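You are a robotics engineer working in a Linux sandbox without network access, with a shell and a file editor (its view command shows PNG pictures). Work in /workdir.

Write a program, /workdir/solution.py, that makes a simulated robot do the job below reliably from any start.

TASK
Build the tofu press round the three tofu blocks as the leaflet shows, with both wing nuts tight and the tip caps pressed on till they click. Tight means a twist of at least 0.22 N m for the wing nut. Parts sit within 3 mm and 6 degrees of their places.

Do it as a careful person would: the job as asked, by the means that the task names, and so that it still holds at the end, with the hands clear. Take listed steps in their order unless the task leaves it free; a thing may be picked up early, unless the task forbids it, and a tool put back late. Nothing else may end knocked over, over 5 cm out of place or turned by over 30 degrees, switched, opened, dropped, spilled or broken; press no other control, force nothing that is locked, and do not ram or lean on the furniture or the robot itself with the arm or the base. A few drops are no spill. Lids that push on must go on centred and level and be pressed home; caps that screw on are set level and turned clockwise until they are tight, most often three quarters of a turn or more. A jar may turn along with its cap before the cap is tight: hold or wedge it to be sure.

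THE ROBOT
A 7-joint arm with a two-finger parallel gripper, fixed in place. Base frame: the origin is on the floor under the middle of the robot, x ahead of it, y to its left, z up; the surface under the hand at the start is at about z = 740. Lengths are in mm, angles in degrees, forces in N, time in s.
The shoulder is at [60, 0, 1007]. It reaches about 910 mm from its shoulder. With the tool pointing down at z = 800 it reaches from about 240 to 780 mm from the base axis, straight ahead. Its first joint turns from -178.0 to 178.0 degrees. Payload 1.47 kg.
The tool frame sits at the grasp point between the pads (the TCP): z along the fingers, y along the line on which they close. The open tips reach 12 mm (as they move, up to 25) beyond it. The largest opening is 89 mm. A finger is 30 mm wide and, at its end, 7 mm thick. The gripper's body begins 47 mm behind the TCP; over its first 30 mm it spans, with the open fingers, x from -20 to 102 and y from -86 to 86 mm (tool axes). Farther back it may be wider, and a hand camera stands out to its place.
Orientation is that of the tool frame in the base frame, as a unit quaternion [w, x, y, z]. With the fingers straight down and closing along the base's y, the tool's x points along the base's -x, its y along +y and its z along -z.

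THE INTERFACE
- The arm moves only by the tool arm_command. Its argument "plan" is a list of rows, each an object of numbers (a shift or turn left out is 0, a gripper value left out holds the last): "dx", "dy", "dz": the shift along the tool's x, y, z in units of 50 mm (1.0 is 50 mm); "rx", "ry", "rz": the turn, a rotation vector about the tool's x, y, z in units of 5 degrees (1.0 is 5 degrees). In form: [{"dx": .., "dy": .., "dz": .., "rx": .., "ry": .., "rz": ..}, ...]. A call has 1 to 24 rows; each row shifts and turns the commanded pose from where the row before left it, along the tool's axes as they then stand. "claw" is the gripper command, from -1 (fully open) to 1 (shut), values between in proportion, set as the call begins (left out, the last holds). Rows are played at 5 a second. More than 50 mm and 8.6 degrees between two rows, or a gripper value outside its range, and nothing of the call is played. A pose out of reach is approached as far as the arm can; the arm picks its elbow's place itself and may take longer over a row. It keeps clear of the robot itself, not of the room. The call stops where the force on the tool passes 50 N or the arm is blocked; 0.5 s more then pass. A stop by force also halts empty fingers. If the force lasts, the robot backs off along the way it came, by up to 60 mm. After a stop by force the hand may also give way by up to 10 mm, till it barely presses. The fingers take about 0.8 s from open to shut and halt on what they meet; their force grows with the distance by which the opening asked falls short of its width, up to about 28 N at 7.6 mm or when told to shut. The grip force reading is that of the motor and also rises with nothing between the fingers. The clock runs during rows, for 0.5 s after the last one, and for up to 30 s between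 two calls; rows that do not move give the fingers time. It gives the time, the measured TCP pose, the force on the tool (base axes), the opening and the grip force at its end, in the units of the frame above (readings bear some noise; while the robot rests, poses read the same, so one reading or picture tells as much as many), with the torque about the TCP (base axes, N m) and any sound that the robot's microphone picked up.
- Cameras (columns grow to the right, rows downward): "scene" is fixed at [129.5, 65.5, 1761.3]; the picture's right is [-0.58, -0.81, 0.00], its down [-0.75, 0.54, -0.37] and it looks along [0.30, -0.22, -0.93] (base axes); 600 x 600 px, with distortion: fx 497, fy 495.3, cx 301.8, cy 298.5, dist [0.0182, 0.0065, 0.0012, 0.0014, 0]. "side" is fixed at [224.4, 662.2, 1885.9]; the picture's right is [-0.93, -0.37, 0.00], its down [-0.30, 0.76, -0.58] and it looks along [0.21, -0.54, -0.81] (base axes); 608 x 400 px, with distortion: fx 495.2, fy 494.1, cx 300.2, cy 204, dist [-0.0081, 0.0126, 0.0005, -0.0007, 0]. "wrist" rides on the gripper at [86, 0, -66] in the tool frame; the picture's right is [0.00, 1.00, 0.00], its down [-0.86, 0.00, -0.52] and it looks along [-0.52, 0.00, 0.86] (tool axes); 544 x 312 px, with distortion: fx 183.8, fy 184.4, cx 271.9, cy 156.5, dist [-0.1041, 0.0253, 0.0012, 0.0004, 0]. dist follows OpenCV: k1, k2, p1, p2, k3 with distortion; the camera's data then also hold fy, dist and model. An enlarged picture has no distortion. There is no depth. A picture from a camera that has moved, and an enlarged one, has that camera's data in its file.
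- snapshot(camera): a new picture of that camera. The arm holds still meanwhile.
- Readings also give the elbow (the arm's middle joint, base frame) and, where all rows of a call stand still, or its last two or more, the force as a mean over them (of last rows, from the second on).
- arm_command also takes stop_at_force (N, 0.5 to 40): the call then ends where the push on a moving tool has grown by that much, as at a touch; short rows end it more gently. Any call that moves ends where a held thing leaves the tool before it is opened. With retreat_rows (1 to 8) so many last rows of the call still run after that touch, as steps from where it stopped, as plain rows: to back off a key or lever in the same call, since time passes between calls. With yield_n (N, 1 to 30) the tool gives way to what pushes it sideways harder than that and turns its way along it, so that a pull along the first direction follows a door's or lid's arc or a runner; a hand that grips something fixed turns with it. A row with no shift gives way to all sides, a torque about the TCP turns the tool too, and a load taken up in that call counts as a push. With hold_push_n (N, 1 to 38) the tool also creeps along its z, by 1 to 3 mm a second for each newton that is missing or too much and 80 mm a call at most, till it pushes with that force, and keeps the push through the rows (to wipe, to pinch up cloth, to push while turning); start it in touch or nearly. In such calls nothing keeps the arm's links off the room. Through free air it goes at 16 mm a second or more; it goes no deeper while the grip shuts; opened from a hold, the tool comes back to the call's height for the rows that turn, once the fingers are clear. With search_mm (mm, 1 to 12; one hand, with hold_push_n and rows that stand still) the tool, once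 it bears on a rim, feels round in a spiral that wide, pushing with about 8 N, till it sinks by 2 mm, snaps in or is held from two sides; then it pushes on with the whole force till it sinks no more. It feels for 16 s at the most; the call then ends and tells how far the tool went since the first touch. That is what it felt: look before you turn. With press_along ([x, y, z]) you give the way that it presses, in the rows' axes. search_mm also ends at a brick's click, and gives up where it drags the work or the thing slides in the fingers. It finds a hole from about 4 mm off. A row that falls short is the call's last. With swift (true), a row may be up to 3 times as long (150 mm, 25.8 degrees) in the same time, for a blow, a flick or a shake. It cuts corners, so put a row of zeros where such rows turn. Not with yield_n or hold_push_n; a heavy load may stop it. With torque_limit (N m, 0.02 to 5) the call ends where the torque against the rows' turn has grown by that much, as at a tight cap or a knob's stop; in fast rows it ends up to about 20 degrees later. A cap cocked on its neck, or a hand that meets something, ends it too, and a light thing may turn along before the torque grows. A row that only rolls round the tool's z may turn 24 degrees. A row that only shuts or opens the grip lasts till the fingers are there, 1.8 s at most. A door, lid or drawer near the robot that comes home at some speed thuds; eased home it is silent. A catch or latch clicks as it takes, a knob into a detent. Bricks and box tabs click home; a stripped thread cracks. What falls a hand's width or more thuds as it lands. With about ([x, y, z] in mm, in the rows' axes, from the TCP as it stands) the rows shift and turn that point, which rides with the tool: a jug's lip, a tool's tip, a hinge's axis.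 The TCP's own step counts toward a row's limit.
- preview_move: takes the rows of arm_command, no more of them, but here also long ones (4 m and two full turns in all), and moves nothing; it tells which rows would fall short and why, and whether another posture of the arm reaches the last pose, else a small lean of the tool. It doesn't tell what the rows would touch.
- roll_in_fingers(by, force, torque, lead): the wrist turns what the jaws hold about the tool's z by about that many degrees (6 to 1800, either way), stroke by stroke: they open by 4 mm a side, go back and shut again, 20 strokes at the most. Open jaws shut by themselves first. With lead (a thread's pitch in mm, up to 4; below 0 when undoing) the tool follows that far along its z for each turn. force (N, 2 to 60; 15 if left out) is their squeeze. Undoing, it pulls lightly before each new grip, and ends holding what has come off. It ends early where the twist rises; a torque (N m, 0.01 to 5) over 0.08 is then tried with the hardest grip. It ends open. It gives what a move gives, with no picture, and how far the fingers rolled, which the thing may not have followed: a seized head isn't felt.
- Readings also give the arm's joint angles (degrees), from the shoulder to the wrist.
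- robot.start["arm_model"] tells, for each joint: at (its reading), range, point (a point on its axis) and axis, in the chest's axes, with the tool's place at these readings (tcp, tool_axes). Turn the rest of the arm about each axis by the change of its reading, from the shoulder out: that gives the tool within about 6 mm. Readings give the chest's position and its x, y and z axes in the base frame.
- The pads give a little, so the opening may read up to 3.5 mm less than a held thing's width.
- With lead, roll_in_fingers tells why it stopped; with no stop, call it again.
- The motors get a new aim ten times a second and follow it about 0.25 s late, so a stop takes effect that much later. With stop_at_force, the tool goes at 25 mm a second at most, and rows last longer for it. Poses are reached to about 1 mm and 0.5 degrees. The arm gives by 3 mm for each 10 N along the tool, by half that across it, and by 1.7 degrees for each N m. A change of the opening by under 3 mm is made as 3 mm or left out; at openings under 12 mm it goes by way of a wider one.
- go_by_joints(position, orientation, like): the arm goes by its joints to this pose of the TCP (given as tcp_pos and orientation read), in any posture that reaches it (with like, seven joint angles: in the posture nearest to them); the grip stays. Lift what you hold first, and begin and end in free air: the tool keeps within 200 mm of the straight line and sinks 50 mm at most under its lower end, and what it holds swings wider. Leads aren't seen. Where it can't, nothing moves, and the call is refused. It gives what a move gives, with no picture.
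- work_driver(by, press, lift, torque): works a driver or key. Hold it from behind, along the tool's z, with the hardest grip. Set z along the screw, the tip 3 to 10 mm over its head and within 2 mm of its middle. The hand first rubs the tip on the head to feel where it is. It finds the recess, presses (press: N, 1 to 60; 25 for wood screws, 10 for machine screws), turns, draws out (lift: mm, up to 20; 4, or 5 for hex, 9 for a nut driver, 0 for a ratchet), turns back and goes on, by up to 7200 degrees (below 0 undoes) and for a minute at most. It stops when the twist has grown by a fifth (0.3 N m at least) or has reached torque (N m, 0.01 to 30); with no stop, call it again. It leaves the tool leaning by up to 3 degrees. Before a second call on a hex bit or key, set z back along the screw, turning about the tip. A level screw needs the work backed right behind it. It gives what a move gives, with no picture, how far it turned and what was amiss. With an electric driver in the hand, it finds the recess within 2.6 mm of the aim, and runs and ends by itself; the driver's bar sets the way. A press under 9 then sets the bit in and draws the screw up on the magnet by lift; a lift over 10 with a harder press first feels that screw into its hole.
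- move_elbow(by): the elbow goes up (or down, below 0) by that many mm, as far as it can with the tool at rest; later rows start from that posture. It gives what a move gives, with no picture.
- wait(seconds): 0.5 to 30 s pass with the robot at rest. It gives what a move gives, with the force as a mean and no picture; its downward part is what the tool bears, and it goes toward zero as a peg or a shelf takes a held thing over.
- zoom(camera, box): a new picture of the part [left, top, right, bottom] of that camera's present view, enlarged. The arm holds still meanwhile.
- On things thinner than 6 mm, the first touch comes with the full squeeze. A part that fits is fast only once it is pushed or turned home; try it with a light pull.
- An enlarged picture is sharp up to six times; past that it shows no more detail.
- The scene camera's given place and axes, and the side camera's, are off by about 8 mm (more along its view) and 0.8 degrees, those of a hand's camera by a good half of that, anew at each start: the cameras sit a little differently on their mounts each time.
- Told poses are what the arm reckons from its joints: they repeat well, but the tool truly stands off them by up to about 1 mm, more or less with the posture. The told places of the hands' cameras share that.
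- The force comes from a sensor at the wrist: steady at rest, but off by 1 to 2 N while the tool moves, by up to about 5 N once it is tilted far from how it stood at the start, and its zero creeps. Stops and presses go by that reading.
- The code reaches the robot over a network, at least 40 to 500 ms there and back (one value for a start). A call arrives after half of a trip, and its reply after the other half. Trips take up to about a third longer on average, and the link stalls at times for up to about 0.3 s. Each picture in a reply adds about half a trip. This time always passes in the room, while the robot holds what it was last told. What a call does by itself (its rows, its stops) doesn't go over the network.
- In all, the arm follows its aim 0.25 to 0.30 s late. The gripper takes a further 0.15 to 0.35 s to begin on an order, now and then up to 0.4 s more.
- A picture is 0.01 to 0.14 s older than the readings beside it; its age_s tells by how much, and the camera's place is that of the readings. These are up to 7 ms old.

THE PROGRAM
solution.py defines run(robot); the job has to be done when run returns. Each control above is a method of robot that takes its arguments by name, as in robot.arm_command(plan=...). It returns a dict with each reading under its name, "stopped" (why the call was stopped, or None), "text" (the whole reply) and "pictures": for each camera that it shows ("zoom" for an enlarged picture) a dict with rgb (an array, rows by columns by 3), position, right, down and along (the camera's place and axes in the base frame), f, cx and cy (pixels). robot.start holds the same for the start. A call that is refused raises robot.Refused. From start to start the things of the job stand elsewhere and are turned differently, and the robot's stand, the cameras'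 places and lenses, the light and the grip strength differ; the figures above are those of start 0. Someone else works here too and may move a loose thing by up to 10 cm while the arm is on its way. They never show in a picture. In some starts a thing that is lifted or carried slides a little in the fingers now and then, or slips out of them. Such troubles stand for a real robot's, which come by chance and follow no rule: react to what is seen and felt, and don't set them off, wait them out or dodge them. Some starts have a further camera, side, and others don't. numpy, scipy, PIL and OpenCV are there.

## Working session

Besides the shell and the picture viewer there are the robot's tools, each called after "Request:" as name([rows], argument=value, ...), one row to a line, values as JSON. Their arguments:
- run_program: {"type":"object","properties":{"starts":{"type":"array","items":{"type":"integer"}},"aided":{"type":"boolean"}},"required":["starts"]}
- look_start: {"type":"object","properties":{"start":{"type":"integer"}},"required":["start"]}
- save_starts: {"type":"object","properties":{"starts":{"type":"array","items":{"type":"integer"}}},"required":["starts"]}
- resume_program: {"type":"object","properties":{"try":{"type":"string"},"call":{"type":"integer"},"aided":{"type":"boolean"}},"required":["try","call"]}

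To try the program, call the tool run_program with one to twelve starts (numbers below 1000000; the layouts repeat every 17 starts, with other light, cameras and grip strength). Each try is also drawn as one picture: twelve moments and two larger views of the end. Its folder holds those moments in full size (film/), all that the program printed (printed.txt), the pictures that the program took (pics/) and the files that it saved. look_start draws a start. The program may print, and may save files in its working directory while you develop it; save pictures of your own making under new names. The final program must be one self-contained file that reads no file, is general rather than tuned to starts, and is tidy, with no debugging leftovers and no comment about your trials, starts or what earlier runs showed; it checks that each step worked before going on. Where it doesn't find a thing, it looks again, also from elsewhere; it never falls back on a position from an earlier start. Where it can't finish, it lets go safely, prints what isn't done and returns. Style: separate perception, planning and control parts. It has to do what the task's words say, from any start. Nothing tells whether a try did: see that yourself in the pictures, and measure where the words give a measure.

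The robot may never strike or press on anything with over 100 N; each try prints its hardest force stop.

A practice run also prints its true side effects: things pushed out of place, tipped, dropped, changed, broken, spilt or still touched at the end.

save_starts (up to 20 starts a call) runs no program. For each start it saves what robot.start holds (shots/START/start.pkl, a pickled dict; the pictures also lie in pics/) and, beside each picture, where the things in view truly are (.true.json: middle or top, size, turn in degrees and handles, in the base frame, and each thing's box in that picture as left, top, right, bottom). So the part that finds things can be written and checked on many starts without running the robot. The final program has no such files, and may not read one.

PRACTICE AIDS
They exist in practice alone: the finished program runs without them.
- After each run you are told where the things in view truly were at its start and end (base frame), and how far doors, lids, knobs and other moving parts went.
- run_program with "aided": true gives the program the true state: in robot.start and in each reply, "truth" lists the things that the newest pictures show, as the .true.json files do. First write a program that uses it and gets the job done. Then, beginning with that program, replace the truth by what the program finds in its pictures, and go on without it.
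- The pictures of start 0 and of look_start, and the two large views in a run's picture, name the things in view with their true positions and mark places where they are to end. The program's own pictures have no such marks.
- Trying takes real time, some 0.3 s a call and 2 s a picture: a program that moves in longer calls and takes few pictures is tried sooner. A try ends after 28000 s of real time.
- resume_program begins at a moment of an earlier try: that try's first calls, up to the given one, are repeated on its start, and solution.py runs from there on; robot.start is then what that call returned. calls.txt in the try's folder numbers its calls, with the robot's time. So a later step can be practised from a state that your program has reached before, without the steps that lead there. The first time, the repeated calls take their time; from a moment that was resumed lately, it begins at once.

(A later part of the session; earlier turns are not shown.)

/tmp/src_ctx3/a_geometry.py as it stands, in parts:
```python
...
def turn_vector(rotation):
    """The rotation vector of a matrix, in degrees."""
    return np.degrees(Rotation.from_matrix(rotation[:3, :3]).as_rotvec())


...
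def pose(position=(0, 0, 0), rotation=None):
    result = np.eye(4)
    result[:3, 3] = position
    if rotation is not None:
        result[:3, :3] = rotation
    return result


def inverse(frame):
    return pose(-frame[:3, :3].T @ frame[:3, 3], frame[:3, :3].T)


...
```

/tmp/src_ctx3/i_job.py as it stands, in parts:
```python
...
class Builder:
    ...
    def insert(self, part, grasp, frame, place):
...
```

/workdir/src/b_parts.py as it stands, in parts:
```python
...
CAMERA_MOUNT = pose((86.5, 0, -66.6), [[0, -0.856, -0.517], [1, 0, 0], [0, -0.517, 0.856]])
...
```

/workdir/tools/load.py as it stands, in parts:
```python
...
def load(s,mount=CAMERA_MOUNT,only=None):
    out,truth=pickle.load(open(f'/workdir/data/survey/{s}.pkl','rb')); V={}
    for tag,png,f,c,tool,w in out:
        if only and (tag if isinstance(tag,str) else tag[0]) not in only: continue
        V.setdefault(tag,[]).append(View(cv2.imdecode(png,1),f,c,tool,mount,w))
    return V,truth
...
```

```bash
cd /workdir && cat src/i_hands.py src/j_job.py; cat tools/dev.py tools/devsol.py
```

```text
from h_search import *  # BUILD-DROP

# ======================================================================================
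# The job: handling one part
# ======================================================================================


class Fitter:
    """Takes, carries, fits and fastens one part at a time."""

    TIGHT = 0.28
    SOFT_GRIP, SOFT_STEP = 2.6, 3.1

    def __init__(self, arm, world, scout):
        self.arm, self.world, self.scout = arm, world, scout
        self.part = self.grasp = self.closed_at = None

    def _close(self, kind, width):
        """Shuts the fingers on a part; on tofu in short steps, which leave no dent. Returns whether they hold it."""
        arm = self.arm
        if kind is not TOFU:
            arm.grip(0)
            return width - 4.5 < arm.opening < width + 3
        for opening in np.arange(width + 0.3 - 3 * self.SOFT_STEP, arm.opening - 3.5, self.SOFT_STEP)[:6][::-1]:
            arm.grip(opening)
            if opening < width:
                arm.rest()
                if arm.squeeze > self.SOFT_GRIP:
                    break
        return self.holds_something() and arm.opening < width

    def holds_something(self):
        return self.arm.squeeze > 1.2 and self.arm.opening > 2.5

    def _check_hold(self):
        if not self.holds_something() or abs(self.arm.opening - self.closed_at) > 3:
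            raise Setback(f"the {self.part.kind.name} has slipped")

    def _regard(self, proof=0.15):
        """Looks at how the held part sits in the fingers."""
        self.arm.rest()
        self._check_hold()
        fit = self.scout.held(self.part, self.grasp.load, proof)
        if fit.edges > FAIR:
            self.grasp = Grasp(fit.frame, self.grasp.width)
        self.part.frame = self.arm.tool @ self.grasp.load

    def _carry(self, frame):
        self.arm.travel(self.world, frame @ inverse(self.grasp.load), self.part, self.grasp.load)
        self._regard()

    def lift(self):
        """Raises the held part straight up, out of the press if it is in there."""
        arm, kind = self.arm, self.part.kind
        frame, rise = arm.tool @ self.grasp.load, LIFT
        if self.world.over_base(frame):
            rise = max(10, (self.world.base @ kind.places[0])[2, 3] + kind.entry + 4 - frame[2, 3])
        goal = shifted(arm.aim, rise * Z)
        if arm.move(goal, speed=50):
            arm.move(goal, speed=25, stop_at_force=15)

    def pick(self, part, views, plan):
        arm = self.arm
        tool, grasp, opening = plan
        before = tool @ pose(-grasp.standoff(part.kind) * Z)
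        arm.grip(opening)
        arm.travel(self.world, before)
        arm.rest()
        frame = self.scout.glance(part, views)
        self.world.grasps_tried.append(tool)
        if frame is None:
            raise Setback(f"the {part.kind.name} has moved")
        tool, part.frame = shifted(tool, frame[:3, 3] - part.frame[:3, 3]), frame
        arm.approach(tool, 4)
        if gap(arm.tool, tool)[0] > 2.5 or not self._close(part.kind, grasp.width):
            arm.grip(opening)
            arm.move(before)
            raise Setback(f"the fingers missed the {part.kind.name}")
        self.part, self.closed_at = part, arm.opening
        self.grasp = Grasp(shifted(grasp.load, (inverse(arm.tool) @ tool)[:3, 3] * [1, 0, 1]), grasp.width)
        self.lift()
        self._regard()

    def let_go(self):
        arm, part, grasp = self.arm, self.part, self.grasp
        part.frame, self.part = arm.tool @ grasp.load, None
        arm.grip(max(grasp.width, arm.opening) + RELEASE - 1)
        arm.move(arm.aim @ pose(-max(grasp.standoff(part.kind), 35) * Z), speed=60)

    def set_down(self):
        """Puts the held part on a free spot, as near to upright as the hand can."""
        part, kind, planner = self.part, self.part.kind, GraspPlanner(self.world, self.part, margin=0)
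        frames = (planner.staging(self.grasp, rest) for rest in kind.rests)
        frame = next((frame for frame in frames if frame is not None), None)
        if frame is None:
            raise Setback(f"there is no room to set down the {kind.name}")
        tool = frame @ inverse(self.grasp.load)
        self.arm.travel(self.world, shifted(tool, LIFT * Z), part, self.grasp.load)
        self.arm.approach(tool, 2.5)
        self.let_go()
        level = kind.levelled(part.frame)
        level[2, 3] = self.world.ground(level[:3, 3]) + kind.below(level)
        part.frame = kind.righted(level)

    def _feel_in(self, tool, height, tries):
        """Lowers the held part to a tool pose; where it stands on a rim, it tries again along a spiral.

        Returns how far above that pose it ends.
        """
        arm, centre, count = self.arm, tool, 0
        touch = 2 if self.part.kind is TOFU else 3
        for _ in range(tries):
            goal = shifted(centre, turn(Z, 137.5 * count) @ X * 0.45 * np.sqrt(count))
            if count:
                arm.move(shifted(arm.aim, 3 * Z), shifted(goal, (height + 3) * Z), speed=20)
            arm.move(goal, speed=7, stop_at_force=touch)
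            before, height = height, arm.tool[2, 3] - tool[2, 3]
            if height < 1.8 or not self.holds_something():
                break
            centre, count = (goal, 1) if height < before - 3 else (centre, count + 1)
        return height

    def insert(self, frame, place):
        """Puts the held part into the press, at a pose in or above its place, and lets it go."""
        arm, world, part, kind = self.arm, self.world, self.part, self.part.kind
        seat, planner = inverse(world.base) @ frame, GraspPlanner(world, part, margin=-1)
        height = kind.entry + 2 - (seat[2, 3] - place[2, 3])
        self._carry(shifted(frame, height * Z))
        for tries in (4, 9, 14):
            base = self.scout.check_base(part, self.grasp.load)
            if base is None:
                self.lift()
                self.set_down()
                self.scout.find_base_again()
                raise Setback("the base has moved")
            if gap(base, world.base)[0] > 1.5 or gap(base, world.base)[1] > 0.7:
                world.set_base(base)
            tool = base @ seat @ inverse(self.grasp.load)
            if not planner.has_room(tool, self.grasp.width, self.grasp.width + RELEASE):
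                raise Setback(f"the {kind.name} has slid in the fingers")
            if tries == 4:
                arm.settle_at(shifted(tool, height * Z), apply(self.grasp.load, kind.shape.corners))
            else:
                arm.move(shifted(tool, height * Z), speed=20)
            height = self._feel_in(tool, height, tries)
            if height < 1.8 or not self.holds_something():
                self.let_go()
                part.place, part.frame = place, base @ pose(place[:3, 3], seat[:3, :3])
                return
            height += 4
            arm.move(shifted(arm.aim, 4 * Z), speed=20)
            self._regard(proof=0.4 / tries)
        raise Setback(f"the {kind.name} does not go in")

    def tighten(self, part):
        """Runs a wing nut down in half turns. Returns whether it has taken the full twist."""
        arm, world, width = self.arm, self.world, NUT.holds[0].width
        plan = GraspPlanner(world, part).wrench()
        if plan is None:
            raise Setback("the hand has no room to turn the wing nut")
        tool, stroke = plan
        end, proud = tool @ pose(rotation=turn(Z, stroke)), max(part.frame[2, 3] - (world.base @ part.place)[2, 3], 0)
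        load, sunk, tight = inverse(tool) @ part.frame, 0.0, False

        def at(short):
            return end @ pose(min(sunk - THREAD_PITCH * short / 360, proud) * Z, turn(Z, -short))

        arm.grip(width + 10)
        arm.travel(world, shifted(tool, 30 * Z))
        for _ in range(0 if arm.approach(tool, 4) else 20):
            idle = arm.twist
            if not self._close(NUT, width):
                break
            sunk += THREAD_PITCH * stroke / 360
            if arm.move(at(stroke / 2), at(0), spin=60 if sunk < proud - 1.5 else 30, torque_limit=0.12):
                tight = self._twist_home(idle)
                break
            arm.grip(width + 10)
            arm.move(*[at(0) @ pose(rotation=turn(Z, -angle)) for angle in (90, 180)], spin=115)
            stroke = 180
        part.frame = arm.tool @ load
        arm.grip(width + 10)
        arm.move(shifted(arm.aim, 40 * Z))
        return tight

    def _twist_home(self, idle):
        """Turns on in small steps till the twist, read at rest, is that of a tight nut."""
        for _ in range(30):
            if self.arm.twist - idle >= self.TIGHT:
                return True
            self.arm.move(self.arm.aim @ pose(rotation=turn(Z, 2)), spin=10)
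        return False

    def press(self, part, most):
        """Pushes a part down with the shut fingers, harder and harder, till it clicks or the force is the most allowed."""
        arm = self.arm
        tool = GraspPlanner(self.world, part).push()
        if tool is None:
            raise Setback(f"the hand has no room to press on the {part.kind.name}")
        arm.grip(0)
        arm.travel(self.world, shifted(tool, 15 * Z))
        arm.rest()
        idle, proud = arm.force, part.frame[2, 3] - (self.world.base @ part.place)[2, 3]
        arm.move(shifted(tool, -(proud + 3) * Z), speed=7, stop_at_force=3)
        for _ in range(30):
            push = arm.force - idle
            if arm.clicked or push[2] > most or arm.tool[2, 3] < tool[2, 3] - proud - 8:
                break
            arm.move(shifted(arm.aim, 0.1 * push * [1, 1, 0] - 1.2 * Z), speed=7)
        arm.move(shifted(arm.aim, 15 * Z), shifted(tool, 30 * Z), speed=40)
from i_hands import *  # BUILD-DROP

# ======================================================================================
# The job: the steps of the leaflet
# ======================================================================================


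class Builder:
    """Builds one part after another into the press, and checks each before it goes on."""

    TABLE_HEIGHT = 740.0
    ATTEMPTS = 12
    NEAR_ENOUGH = (2.2, 4.0)

    def __init__(self, robot):
        self.arm = Arm(robot)
        self.world = World(Kinematics(robot.start), self.TABLE_HEIGHT)
        self.scout = Scout(self.arm, self.world)
        self.fitter = Fitter(self.arm, self.world, self.scout)
        self.lost_at = None

    def survey(self):
        """Looks round, first where the scene camera points."""
        scene = self.arm.robot.start["pictures"]["scene"]
        eye, along = np.array(scene["position"]), np.array(scene["along"])
        self.scout.survey(heading(self.world.kinematics.outward(eye + along * (self.TABLE_HEIGHT - eye[2]) / along[2])))
        self.lost_at = self.world.base[:3, 3]

    def _lose(self, part):
        self.world.parts.remove(part)
        self.lost_at = part.frame[:3, 3]

    def _put_in(self, kind, place):
        """Takes a loose part and puts it in its place, or else sets it down so that it can be taken better."""
        world, fitter = self.world, self.fitter
        if world.missing(kind):
            self.scout.search(kind, self.lost_at)
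        part = min(world.loose(kind), key=lambda part: (not world.over_base(part.frame), gap(part.frame, world.column[1])[0]))
        views = self.scout.inspect(part)
        if not views:
            self._lose(part)
            raise Setback(f"the {kind.name} has moved")
        plan = GraspPlanner(world, part).pick(place)
        if plan is None:
            raise Setback(f"the {kind.name} is out of the hand's reach")
        fitter.pick(part, views, plan)
        frame = GraspPlanner(world, part, margin=0).insertion(fitter.grasp, place)
        if frame is None:
            fitter.set_down()
            raise Setback(f"the {kind.name} needs another grip")
        self.arm.sounds = ""
        fitter.insert(frame, place)
        return part

    def _sits(self, part, height):
        """Whether a part is seen at its place, or by the given height above it."""
        fit = self.scout.examine(part)
        if fit.score < FAIR:
            self._lose(part)
            raise Setback(f"the {part.kind.name} is not in its place")
        part.frame = fit.frame
        error = part.kind.error(fit.frame, shifted(self.world.base @ part.place, height * Z))
        return bool(np.less(error, self.NEAR_ENOUGH).all())

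    def _make_fast(self, part):
        """Turns or presses a part home if it needs that. Returns whether it is home."""
        if part.kind is NUT:
            self._sits(part, 0)
            return any(self.fitter.tighten(part) & self._sits(part, 0) for _ in range(3))
        if part.kind is CAP and not self.arm.clicked and self._sits(part, CAP.slides[0]):
            self.fitter.press(part, 42)
        if self._sits(part, 0):
            return part.kind is not CAP or self.arm.clicked
        offset = apply(inverse(self.world.base @ part.place), part.frame[:3, 3])
        if part.kind is TOFU or part.kind.on_post or np.linalg.norm(offset[:2]) > 1.5:
            return False
        self.fitter.press(part, 6)
        return self._sits(part, 0)

    def free_hand(self):
        """Sets down what the fingers still hold, or notes that it has fallen."""
        fitter, part = self.fitter, self.fitter.part
        if part is None:
            return
        fitter.lift()
        if fitter.holds_something():
            try:
                return fitter.set_down()
            except Setback:
                self.arm.move(shifted(self.arm.aim, (self.world.table - self.arm.aim[2, 3]) * Z), speed=15, stop_at_force=2.5)
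                return fitter.let_go()
        fitter.part = None
        self._lose(part)

    def build_in(self, kind, place):
        trouble = None
        for _ in range(self.ATTEMPTS):
            part = None
            try:
                part = self._put_in(kind, place)
                if self._make_fast(part):
                    return
                raise Setback(f"the {kind.name} is not home")
            except Setback as setback:
                trouble = setback
                if part:
                    part.place = None
                self.free_hand()
        raise trouble

    def withdraw(self):
        """Takes the open hand up and away from the press."""
        arm, world = self.arm, self.world
        outward = world.kinematics.outward(arm.tool[:3, 3])
        position = np.append((world.kinematics.shoulder + 400 * outward)[:2], world.table + 330)
        try:
            arm.travel(world, pose(position, pointing_down(heading(outward))))
        except Setback:
            arm.move(shifted(arm.aim, 80 * Z), speed=25, stop_at_force=10)
        arm.grip(WIDEST)


def run(robot):
    builder = Builder(robot)
    steps = [(kind, place) for kind in LEAFLET_ORDER for place in kind.places]
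    try:
        builder.survey()
        while steps:
            builder.build_in(*steps[0])
            steps.pop(0)
        print("The press is built: both wing nuts are tight and both caps have clicked on.")
    except (Setback, robot.Refused) as trouble:
        print(f"Stopped: {trouble}. Not built in: {', '.join(kind.name for kind, _ in steps)}.")
        builder.free_hand()
    builder.withdraw()
"""Development hooks: log every robot call and key step to log.txt, keep views and checkpoints."""
import os
os.environ['OMP_NUM_THREADS']=os.environ['OPENBLAS_NUM_THREADS']='1'
import sys,pickle,time,traceback
sys.path.insert(0,'/workdir/src')
import j_job,h_search,g_control,d_detect
from j_job import *
cv2.setNumThreads(1)
np.set_printoptions(suppress=True,linewidth=200,precision=2)
KINDS={k.name:k for k in LEAFLET_ORDER+(BASE,MAT,LEAFLET)}
F=None; FROM=[None]; N=[0]; B=[None]; VIEWS=[]
def log(*a): print(*a,file=F,flush=True)
def P(f): return f"({f[0,3]:.1f} {f[1,3]:.1f} {f[2,3]:.1f} y{heading(f[:3,0]):.1f} t{angle_between(f[:3,2],Z*np.sign(f[2,2]+1e-9)):.1f}{'v' if f[2,2]<0 else ''})"
def D(a,b): d=inverse(a)@b; return f"d{d[:3,3]} r{turn_vector(d)}"
def nm(shape): return next((n for n,k in KINDS.items() if k.shape is shape),None)
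def pack(v): return (cv2.imencode('.png',v.rgb)[1],v.focal,v.centre,v.tool,v.mount,v.opening,v.tint,[(nm(s),f) for s,f in v.screens[1:]])
def unpack(t):
    v=View(cv2.imdecode(t[0],1),*t[1:7]); v.screens+=[(KINDS[n].shape,f) for n,f in t[7] if n]; return v
def state():
    w=B[0].world; c=B[0].scout.camera
    return dict(table=w.table,base=w.base,mats=[f for _,f in w.mats],fix=[(nm(s),f) for s,f in w.fixtures],parts=[(p.kind.name,p.frame.copy(),p.place) for p in w.parts],mount=c.mount,tint=c.tint,offsets=c.offsets)
def restore(w,s):
    w.table,w.base=s['table'],s['base']; w.mats=[(MAT.shape,f) for f in s['mats']]; w.fixtures=[(KINDS[n].shape if n else rack_shape(),f) for n,f in s['fix']]
    w.parts=[Part(KINDS[n],f,None if p is None else next(q for q in KINDS[n].places if gap(p,q)[0]<8)) for n,f,p in s['parts']]
def record(tag,**k):
    with open('rec.pkl','ab') as f: pickle.dump(dict(tag=tag,call=N[0],views=[pack(v) for v in VIEWS],**k),f)
    VIEWS.clear()
def records(d):
    with open(d+'/rec.pkl','rb') as f:
        while True:
            try: yield pickle.load(f)
            except (EOFError,pickle.UnpicklingError): return
class Spy:
    def __init__(s,r): s.r=r; s.start=r.start if 'arm_model' in r.start and 'wrist' in r.start['pictures'] else {**pickle.load(open('/workdir/runs/'+FROM[0]+'/start.pkl','rb')),**{k:v for k,v in r.start.items() if k!='pictures'}}; pickle.dump(dict(s.start),open('start.pkl','wb')); s.Refused=r.Refused
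    def __getattr__(s,n):
        def call(**k):
            N[0]+=1
            try: l=getattr(s.r,n)(**k)
            except s.r.Refused as e: log(f'  #{N[0]} {n} REFUSED',str(e)[:150],np.round(k.get('like',0))); raise
            if n!='zoom':
                o={a:round(b,2) for a,b in k.items() if isinstance(b,(int,float)) and a!='seconds'}
                snd=[f'{a}={b}' for a,b in l.items() if 'sound' in a or 'hear' in a]
                log(f"  #{N[0]} {n[:3]}{len(k.get('plan',''))or''} {o or ''} t{l['clock']:.0f} {l['tcp_pos']} F{l.get('mean force',l['wrist_force'])} T{l['torque'][2]} w{l['grip_width']} g{l['grasp_force']} {'STOP '+l['stopped'][:130] if l['stopped'] else ''} {snd or ''}".replace(', ',','))
            return l
        return call
def hook(cls,name,after,before=lambda *a,**k:None):
    f=getattr(cls,name)
    def g(*a,**k):
        t=time.process_time(); b=before(*a,**k); r=f(*a,**k); after(r,b,time.process_time()-t,*a,**k); return r
    setattr(cls,name,g)
def install():
    hook(h_search,'find',lambda r,b,t,kind,*a,**k: (r or t>2) and log(f' find {kind.name}',*[f'{P(f.frame)}{f.score:.2f}' for f in r],f'{t:.0f}s'))
    hook(h_search,'calibrate',lambda r,b,t,*a: log(f' calib {r[0].edges:.2f}',P(r[0].frame),D(CAMERA_MOUNT,r[1])),lambda v,f,*a:(VIEWS.__setitem__(slice(None),v),record('calib',frame=f)))
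    hook(h_search,'polished',lambda r,b,t,kind,f,*a: log(f' inspect {kind.name} {r.score:.2f}',P(r.frame),f'moved {kind.mismatch(f,r.frame):.1f}'))
    hook(Scout,'_collect',lambda r,b,t,s,kinds,v,c,*a: (log(f' collect {c[0][:2]} {t:.0f}s'),VIEWS.__setitem__(slice(None),v),record('collect',centres=c,state=b,kinds=[k.name for k in kinds])),lambda *a,**k:state())
    hook(Camera,'view',lambda r,*a,**k: VIEWS.append(r))
    hook(Scout,'inspect',lambda r,b,t,s,p: record('inspect',kind=p.kind.name,before=b,frame=p.frame,state=state()),lambda s,p:p.frame)
    hook(Scout,'glance',lambda r,b,t,s,p,v: (log(' glance',None if r is None else D(p.frame,r)),record('glance',kind=p.kind.name,frame=p.frame)))
    hook(Scout,'held',lambda r,b,t,s,p,l,*a: (log(f' held {p.kind.name} {r.edges:.2f} d{r.frame[:3,3]-l[:3,3]} r{turn_vector(r.frame@inverse(l))} {t:.1f}s'),record('held',kind=p.kind.name,load=l,frame=r.frame)))
    hook(Scout,'check_base',lambda r,b,t,s,*a: (log(' base',r is not None and D(b,r)),record('base',before=b,frame=r)),lambda s,*a:s.world.base)
    hook(Scout,'examine',lambda r,b,t,s,p: (log(f' examine {p.kind.name} {r.edges:.2f} {r.looks:.2f} d{(inverse(s.world.base)@r.frame)[:3,3]-p.place[:3,3]} a{p.kind.error(r.frame,s.world.base@p.place)[1]:.1f}'),record('examine',kind=p.kind.name,before=b,frame=r.frame,place=p.place,state=state())),lambda s,p:p.frame)
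    hook(GraspPlanner,'pick',lambda r,b,t,s,pl: log(f' plan {s.kind.name}',r and f"{P(r[0])} load{r[1].load[:3,3]} w{r[1].width} open{r[2]:.0f}",f'{t:.1f}s'))
    hook(Builder,'build_in',lambda *a,**k:None,lambda s,kind,place: (log(f'== {kind.name} {place[:2,3]} call {N[0]} cpu {time.process_time():.0f}'),record('step',kind=kind.name,state=state())))
    hook(Builder,'__init__',lambda r,b,t,s,*a: B.__setitem__(0,s))
    hook(Arm,'settle_at',lambda r,b,t,s,g,*a,**k: log(' settle',D(g,s.tool)))
    hook(Fitter,'_feel_in',lambda r,b,t,s,tool,*a: log(f' feel {s.part.kind.name} h{r:.1f} calls {N[0]-b} at',apply(inverse(s.world.base)@s.arm.tool,s.grasp.load[:3,3]),'aim',apply(inverse(s.world.base)@tool,s.grasp.load[:3,3])),lambda *a:N[0])
    hook(Fitter,'tighten',lambda r,*a: log(' tight',r))
    def init(s,*a): Exception.__init__(s,*a); log(' SETBACK',*a)
    Setback.__init__=init
def main(robot,body=None):
    global F
    F=open('log.txt','w'); install(); t0=time.time()
    try: (body or j_job.run)(Spy(robot))
    except Exception: log(traceback.format_exc()); print(traceback.format_exc()[-300:])
    print('real',round(time.time()-t0),'cpu',round(time.process_time()),'calls',N[0])
def resumed(d,call,then=None):
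    FROM[0]=d
    rec=next(r for r in records('/workdir/runs/'+d) if r['tag']=='step' and r['call']==call)
    def body(robot):
        N[0]=call; b=Builder(robot); s=rec['state']; restore(b.world,s); c=b.scout.camera; c.mount,c.tint,c.offsets=s['mount'],s['tint'],s['offsets']
        b.lost_at=b.world.base[:3,3]
        if then: return then(b)
        for kind in LEAFLET_ORDER:
            for place in kind.places:
                if not any(p.place is place for p in b.world.parts): b.build_in(kind,place)
    return body
import sys; sys.path.insert(0,'/workdir/tools')
import dev
def run(robot): dev.main(robot)
```

```bash
cd /workdir && ls runs | tr '\n' ' ' && cat > /tmp/m.py <<'E'
import sys,pickle,glob; sys.path.insert(0,'src')
from b_parts import *
np.set_printoptions(suppress=True,precision=2,linewidth=200)
for f in sorted(glob.glob('shots/*/start.pkl'))+sorted(glob.glob('runs/018*/start.pkl')):
    s=pickle.load(open(f,'rb')); p=s['pictures']['wrist']
    tool=pose(s['tcp_pos'],Rotation.from_quat(np.roll(s['orientation'],-1)).as_matrix())
    cam=pose(p['position'],Rotation.from_matrix(np.transpose([p['right'],p['down'],p['along']])).as_matrix())
    d=inverse(tool)@cam@inverse(CAMERA_MOUNT)
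    print(f.split('/')[1],d[:3,3],turn_vector(d),p['f'])
E
python /tmp/m.py; cat tools/cal4.py; df -h /workdir | tail -1
```

```text
011_start0 011_start16 012_start17 012_start18 012_start19 013_start20 013_start21 013_start22 013_start23 013_start24 013_start25 013_start26 013_start28 013_start29 013_start30 013_start31 013_start32 014_start18 015_start18 015_start22 015_start28 016_start22 017_start22 018_start102 018_start103 018_start104 018_start105 018_start106 018_start107 019_start107 020_start103 0 [-0.83 -0.5  -0.16] [-0.04  0.01  0.03] 183.8
1 [-0.03 -0.67  0.07] [ 0.06 -0.02 -0.06] 183.8
10 [-0.27 -0.76 -0.36] [ 0.01 -0.09  0.03] 183.8
1000 [-0.47 -0.53 -0.19] [-0.03 -0.06 -0.02] 183.8
1001 [0.2  0.44 0.03] [0.09 0.08 0.04] 183.8
1002 [-0.12  0.45 -0.02] [ 0.06 -0.02  0.03] 183.8
1003 [ 0.65 -0.19 -0.03] [-0.01  0.05  0.  ] 183.8
11 [0.21 0.41 0.05] [ 0.05 -0.01  0.07] 183.8
12 [0.1  0.62 0.07] [ 0.05 -0.09 -0.12] 183.8
13 [0.02 0.64 0.03] [0.04 0.02 0.08] 183.8
14 [-0.22  0.96 -0.09] [0.04 0.07 0.11] 183.8
15 [-0.06 -0.74  0.06] [0.04 0.   0.08] 183.8
16 [-0.92  0.06 -0.12] [-0.   -0.01 -0.11] 183.8
17 [ 0.52 -0.71  0.1 ] [-0.13  0.05 -0.04] 183.8
18 [ 0.6  -0.64  0.2 ] [-0.02  0.    0.09] 183.8
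19 [0.41 0.32 0.09] [ 0.04 -0.07 -0.05] 183.8
2 [-0.43 -0.32  0.16] [-0.02 -0.03  0.01] 183.8
20 [ 0.33 -0.32  0.15] [-0.09  0.03  0.02] 183.8
3 [-0.56 -0.56 -0.24] [ 0.04 -0.08  0.03] 183.8
34 [ 0.17  0.79 -0.03] [ 0.04 -0.02  0.03] 183.8
35 [ 0.09 -0.36  0.11] [0.01 0.07 0.03] 183.8
4 [0.46 0.28 0.05] [ 0.06  0.08 -0.15] 183.8
5 [-0.22 -0.31  0.1 ] [-0.    0.07 -0.07] 183.8
6 [-0.43  0.71  0.17] [ 0.   -0.02  0.04] 183.8
7 [0.26 0.65 0.28] [-0.   -0.07 -0.03] 183.8
8 [-0.68 -0.    0.29] [-0.04  0.08 -0.02] 183.8
9 [-0.03  0.75 -0.01] [-0.03  0.06  0.04] 183.8
018_start102 [-0.47 -0.2  -0.16] [0.03 0.03 0.11] 183.8
018_start103 [-0.29 -0.6   0.02] [ 0.03  0.01 -0.02] 183.8
018_start104 [ 0.31 -0.55  0.35] [0.07 0.1  0.03] 183.8
018_start105 [ 0.65 -0.27 -0.16] [ 0.09 -0.04  0.04] 183.8
018_start106 [-0.59 -0.03  0.04] [ 0.07  0.1  -0.06] 183.8
018_start107 [-3.89 -1.    5.61] [ 0.07  0.01 -0.01] 183.8
import sys; sys.path.insert(0,'/workdir/tools')
from dev import *
def bundle(views,frame,mount,reaches=(1,.7,.5,.4,.4,.4),focal=False,zfix=None):
    f0=[v.focal for v in views]; eps=0
    for v in views: v.mount=mount
    for reach in reaches:
        M=np.diag([0,0,1e8*(zfix is not None),1e8,1e8,0,0,0,0,0,0,0,0 if focal else 1e14])+1e-3*np.eye(13); b=np.zeros(13); b[3:5]=1e8*np.cross(frame[:3,2],Z)[:2]
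        if zfix is not None: b[2]=1e8*np.clip(zfix-frame[2,3],-1,1)
        for v in views:
            m=EdgeMatch(BASE.shape,frame,v,reach); t=m.trust(reach/2)
            rows=np.hstack([m.jacobian(frame[:3,3]),-m.jacobian(v.camera[:3,3])@np.kron(np.eye(2),v.tool[:3,:3]),(((m.pixels-v.centre)*m.normals).sum(1)*m.scale)[:,None]])
            M+=(rows.T*t)@rows; b+=(rows.T*t)@m.offsets
        s=np.linalg.solve(M,b); frame,mount=nudged(frame,s),nudged(mount,s[6:]); eps+=s[12]
        for v,f in zip(views,f0): v.mount=mount; v.focal=f*(1+eps)
    print(P(frame),D(CAMERA_MOUNT,mount),f'eps {eps:.4f}',np.array([fit_shape(BASE.shape,frame,[v],()).edges for v in views]),'sz',np.sqrt(np.linalg.inv(M)[2,2]).round(2))
    for v,f in zip(views,f0): v.focal=f
if __name__=='__main__':
    r=next(r for r in records('runs/'+sys.argv[1]) if r['tag']=='calib')
    views=[unpack(v) for v in r['views']]
    fit,m=calibrate(views,r['frame'])
    bundle(views,fit.frame,m); bundle(views,fit.frame,m,(1.5,)*4+(1,.7,.5,.4),focal=True); bundle(views[:6],fit.frame,m); bundle(views[:6],fit.frame,m,focal=True)
    bundle(views,fit.frame,m,(1.5,)*9+(1,.7,.5,.4),zfix=741); bundle(views,fit.frame,m,(1.5,)*9+(1,.7,.5,.4),zfix=741,focal=True)
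/dev/vda        252G  4.5G   77G   6% /
```

```bash
cd /workdir && grep -ho "STOP.*" runs/018*/log.txt | sed 's/[0-9.-]\+/N/g' | cut -c1-140 | sort | uniq -c | sort -rn | head; cat tools/montage.py tools/see.py tools/sb.sh tools/sum.sh tools/grasp.py; python - <<'E'
import cv2,numpy as np,glob
ims=[cv2.imread(glob.glob(f'shots/{i}/pics/*scene.png')[0])[60:480,60:540] for i in (0,1,2,3,4,5)]
cv2.imwrite('/tmp/m.png',np.vstack([np.hstack(ims[:3]),np.hstack(ims[3:])]))
E
```

```text
     52 STOP stopped in row N: the force on the tool changed by as much as was asked; the commanded pose now lies on the row's line,as far alo 
     28 STOP stopped in row N: the force on the tool changed by as much as was asked; the commanded pose now lies on the row's line,as far al 
      9 STOP stopped in row N: the held thing left the tool; the commanded pose is now the measured one 
      4 STOP the held thing left the tool; the commanded pose is now the measured one ['heard=thud']
      4 STOP stopped in row N: the torque grew by the amount asked; the commanded pose is now the measured one 
      2 STOP the held thing left the tool; the commanded pose is now the measured one 
import sys, cv2, numpy as np
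def montage(files, out, cols, w=None, label=True):
    ims=[cv2.imread(f) if isinstance(f,str) else f for f in files]
    if w: ims=[cv2.resize(i,(w,int(i.shape[0]*w/i.shape[1])),interpolation=cv2.INTER_AREA) for i in ims]
    H=max(i.shape[0] for i in ims); W=max(i.shape[1] for i in ims)
    rows=(len(ims)+cols-1)//cols
    o=np.zeros((rows*H,cols*W,3),np.uint8)
    for k,i in enumerate(ims):
        i=i.copy()
        if label and isinstance(files[k],str): cv2.putText(i,'/'.join(files[k].split('/')[-3:]).replace('pics/','').replace('.png',''),(3,12),0,0.4,(0,255,255),1)
        o[k//cols*H:k//cols*H+i.shape[0],k%cols*W:k%cols*W+i.shape[1]]=i
    cv2.imwrite(out,o)
if __name__=='__main__':
    montage(sys.argv[4:],sys.argv[1],int(sys.argv[2]),int(sys.argv[3]) or None)
"""see.py size run:call[:tag] ... -> /tmp/m.png crops of recorded views with the fitted model"""
import sys; sys.path.insert(0,'/workdir/tools')
from dev import *
from load import crop,show
from montage import montage
size=int(sys.argv[1]); ims=[]
for a in sys.argv[2:]:
    d,c,*t=a.split(':'); import glob
    d=glob.glob(f'/workdir/runs/{d.split("_")[0]}_start{d.split("_")[1]}')[0]
    r=min((r for r in records(d) if r['views'] and (not t or r['tag']==t[0])),key=lambda r:abs(r['call']-int(c)))
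    for v in map(unpack,r['views'][-4:]):
        if 'kind' in r and r.get('frame') is not None and size<400:
            f=v.tool@r['frame'] if r['tag']=='held' else r['frame']; ims.append(crop(v,KINDS[r['kind']].shape,f,size))
        else: a=show(v); ims.append(cv2.resize(a,(size,size*a.shape[0]//a.shape[1]),interpolation=cv2.INTER_AREA))
montage(ims,'/tmp/m.png',min(len(ims),max(1,1100//size)))
#!/bin/bash
# setbacks per run
for r in /workdir/runs/$1*; do echo -n "$(basename $r): "; awk '/^  #/{n=substr($1,2)+0} /SETBACK/{sub(/.*SETBACK (the )?/,""); gsub(/ block| nylon|nylon |drain |wing |tip |the /,""); printf "%d %s; ",n,substr($0,1,34)} /heard=(thud|crack)/{printf "%d %s; ",n,$NF} /Traceback/{printf "CRASH "}' $r/log.txt | sed "s/\['heard=//g; s/'\]//g" | cut -c1-${2:-520}; echo; done
#!/bin/bash
# sum.sh run [from to] : key events only
awk -v a=${2:-0} -v b=${3:-99999} '/^  #/{n=substr($1,2)+0} n>=a&&n<=b{ if(/^  #/){ if(/heard|REFUSED|left the|blocked|50 N/)print } else print n,$0}' /workdir/runs/$1/log.txt | grep -v "settle\| base d\|glance d\|collect" | sed "s/stopped in row/row/; s/; the commanded pose is now the measured one//; s/'//g; s/  */ /g; s/ 0\.[0-9]s$//; s/\[ /[/g; s/ \]/]/g; s/tofu block/tofu/; s/nylon //; s/drain //; s/wing //" | cut -c1-${4:-120}
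from load import *
from f_grasp import *
import json
K={k.name:k for k in LEAFLET_ORDER}
R=pickle.load(open('../data/ref.pkl','rb')); C=pickle.load(open('../data/close.pkl','rb'))
def one(s):
    kin=Kinematics(pickle.load(open(f'../shots/{s%17}/start.pkl','rb'))); 
    if s==33:
        th={(t['name'],tuple(t['centre'])):t for f in glob.glob('../shots/16/pics/*.true.json') for t in json.load(open(f))['things']}
        P=[(t['name'],pose(t['centre'],turn(Z,t['yaw']))) for t in th.values()]
        r=dict(base=pose((381,430,740),turn(Z,-170)),parts=[(n,f,0,0) for n,f in P if n in K],mats=[pose((206,701,745),turn(Z,54)),pose((600,230,745),turn(Z,45))],leaflet=pose((3000,0,0)))
    else: r=R[s]
    w=World(kin,740.); w.base=r['base']; w.mats=[(MAT.shape,pose((*f[:2,3],745),turn(Z,heading(f[:3,0])))) for f in r['mats']]; w.fixtures=[(LEAFLET.shape,r['leaflet'])]
    w.parts=[Part(K[n],next((g for m,g,_,_ in C.get(s,[]) if m==n and gap(f,g)[0]<8),f)) for n,f,e,c in r['parts']]; txt=f'{s%17}:'
    for p in w.parts:
        L=p.kind.levelled(p.frame)
        if gap(L,p.frame)[1]<4.5: L[2,3]=w.ground(L[:3,3])+p.kind.below(L)+8*(p.kind is BAR); p.frame=L if abs(L[2,3]-p.frame[2,3])<3 else p.frame
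        p.frame=p.kind.squared(p.frame)
    for kind in LEAFLET_ORDER:
        for place,part in zip(kind.places,sorted((p for p in w.parts if p.kind is kind),key=lambda p:np.linalg.norm(p.frame[:2,3]))):
            t0=time.process_time(); nm=' '+kind.name[:2]
            for hop in range(3):
                G=GraspPlanner(w,part); plan=G.pick(place)
                if plan is None: txt+=nm+'NONE!!'; pickle.dump((w,part,place),open(f'/tmp/none_{s%17}_{kind.name[:2]}.pkl','wb')); break
                T,g,_=plan; F=G.insertion(g,place); direct=F is not None
                if not direct:
                    F=next(f for f in (G.staging(g,rest) for rest in kind.rests) if f is not None)
                sway=kind.error(T@g.load,part.frame)[1]
                a,b=angle_between(T[:3,2],-Z),angle_between((F@inverse(g.load))[:3,2],-Z)
                if a>12 or b>12 or sway>2 or not direct: txt+=nm+f"({a:.0f}>{b:.0f} x{-g.load[0,3]:.0f}"+(f' sway{sway:.0f}' if sway>2 else '')+(f' w{g.width}' if g.width!=kind.holds[0].width else '')+')'
                if direct: break
                if hop==2: pickle.dump((w,part,place),open(f'/tmp/none_{s%17}_{kind.name[:2]}.pkl','wb'))
                txt+='S'; F=kind.levelled(F); F[2,3]=w.ground(F[:3,3])+kind.below(F); part.frame=kind.righted(F)
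            part.frame,part.place=w.base@place,place; t=time.process_time()-t0
            if t>4: txt+=nm+f'[{t:.0f}s]'
    return txt
if __name__=='__main__':
    import multiprocessing as mp
    for t in mp.Pool(2).imap(one,[int(a) for a in sys.argv[1:]] or STARTS+[33]): print(t)
```

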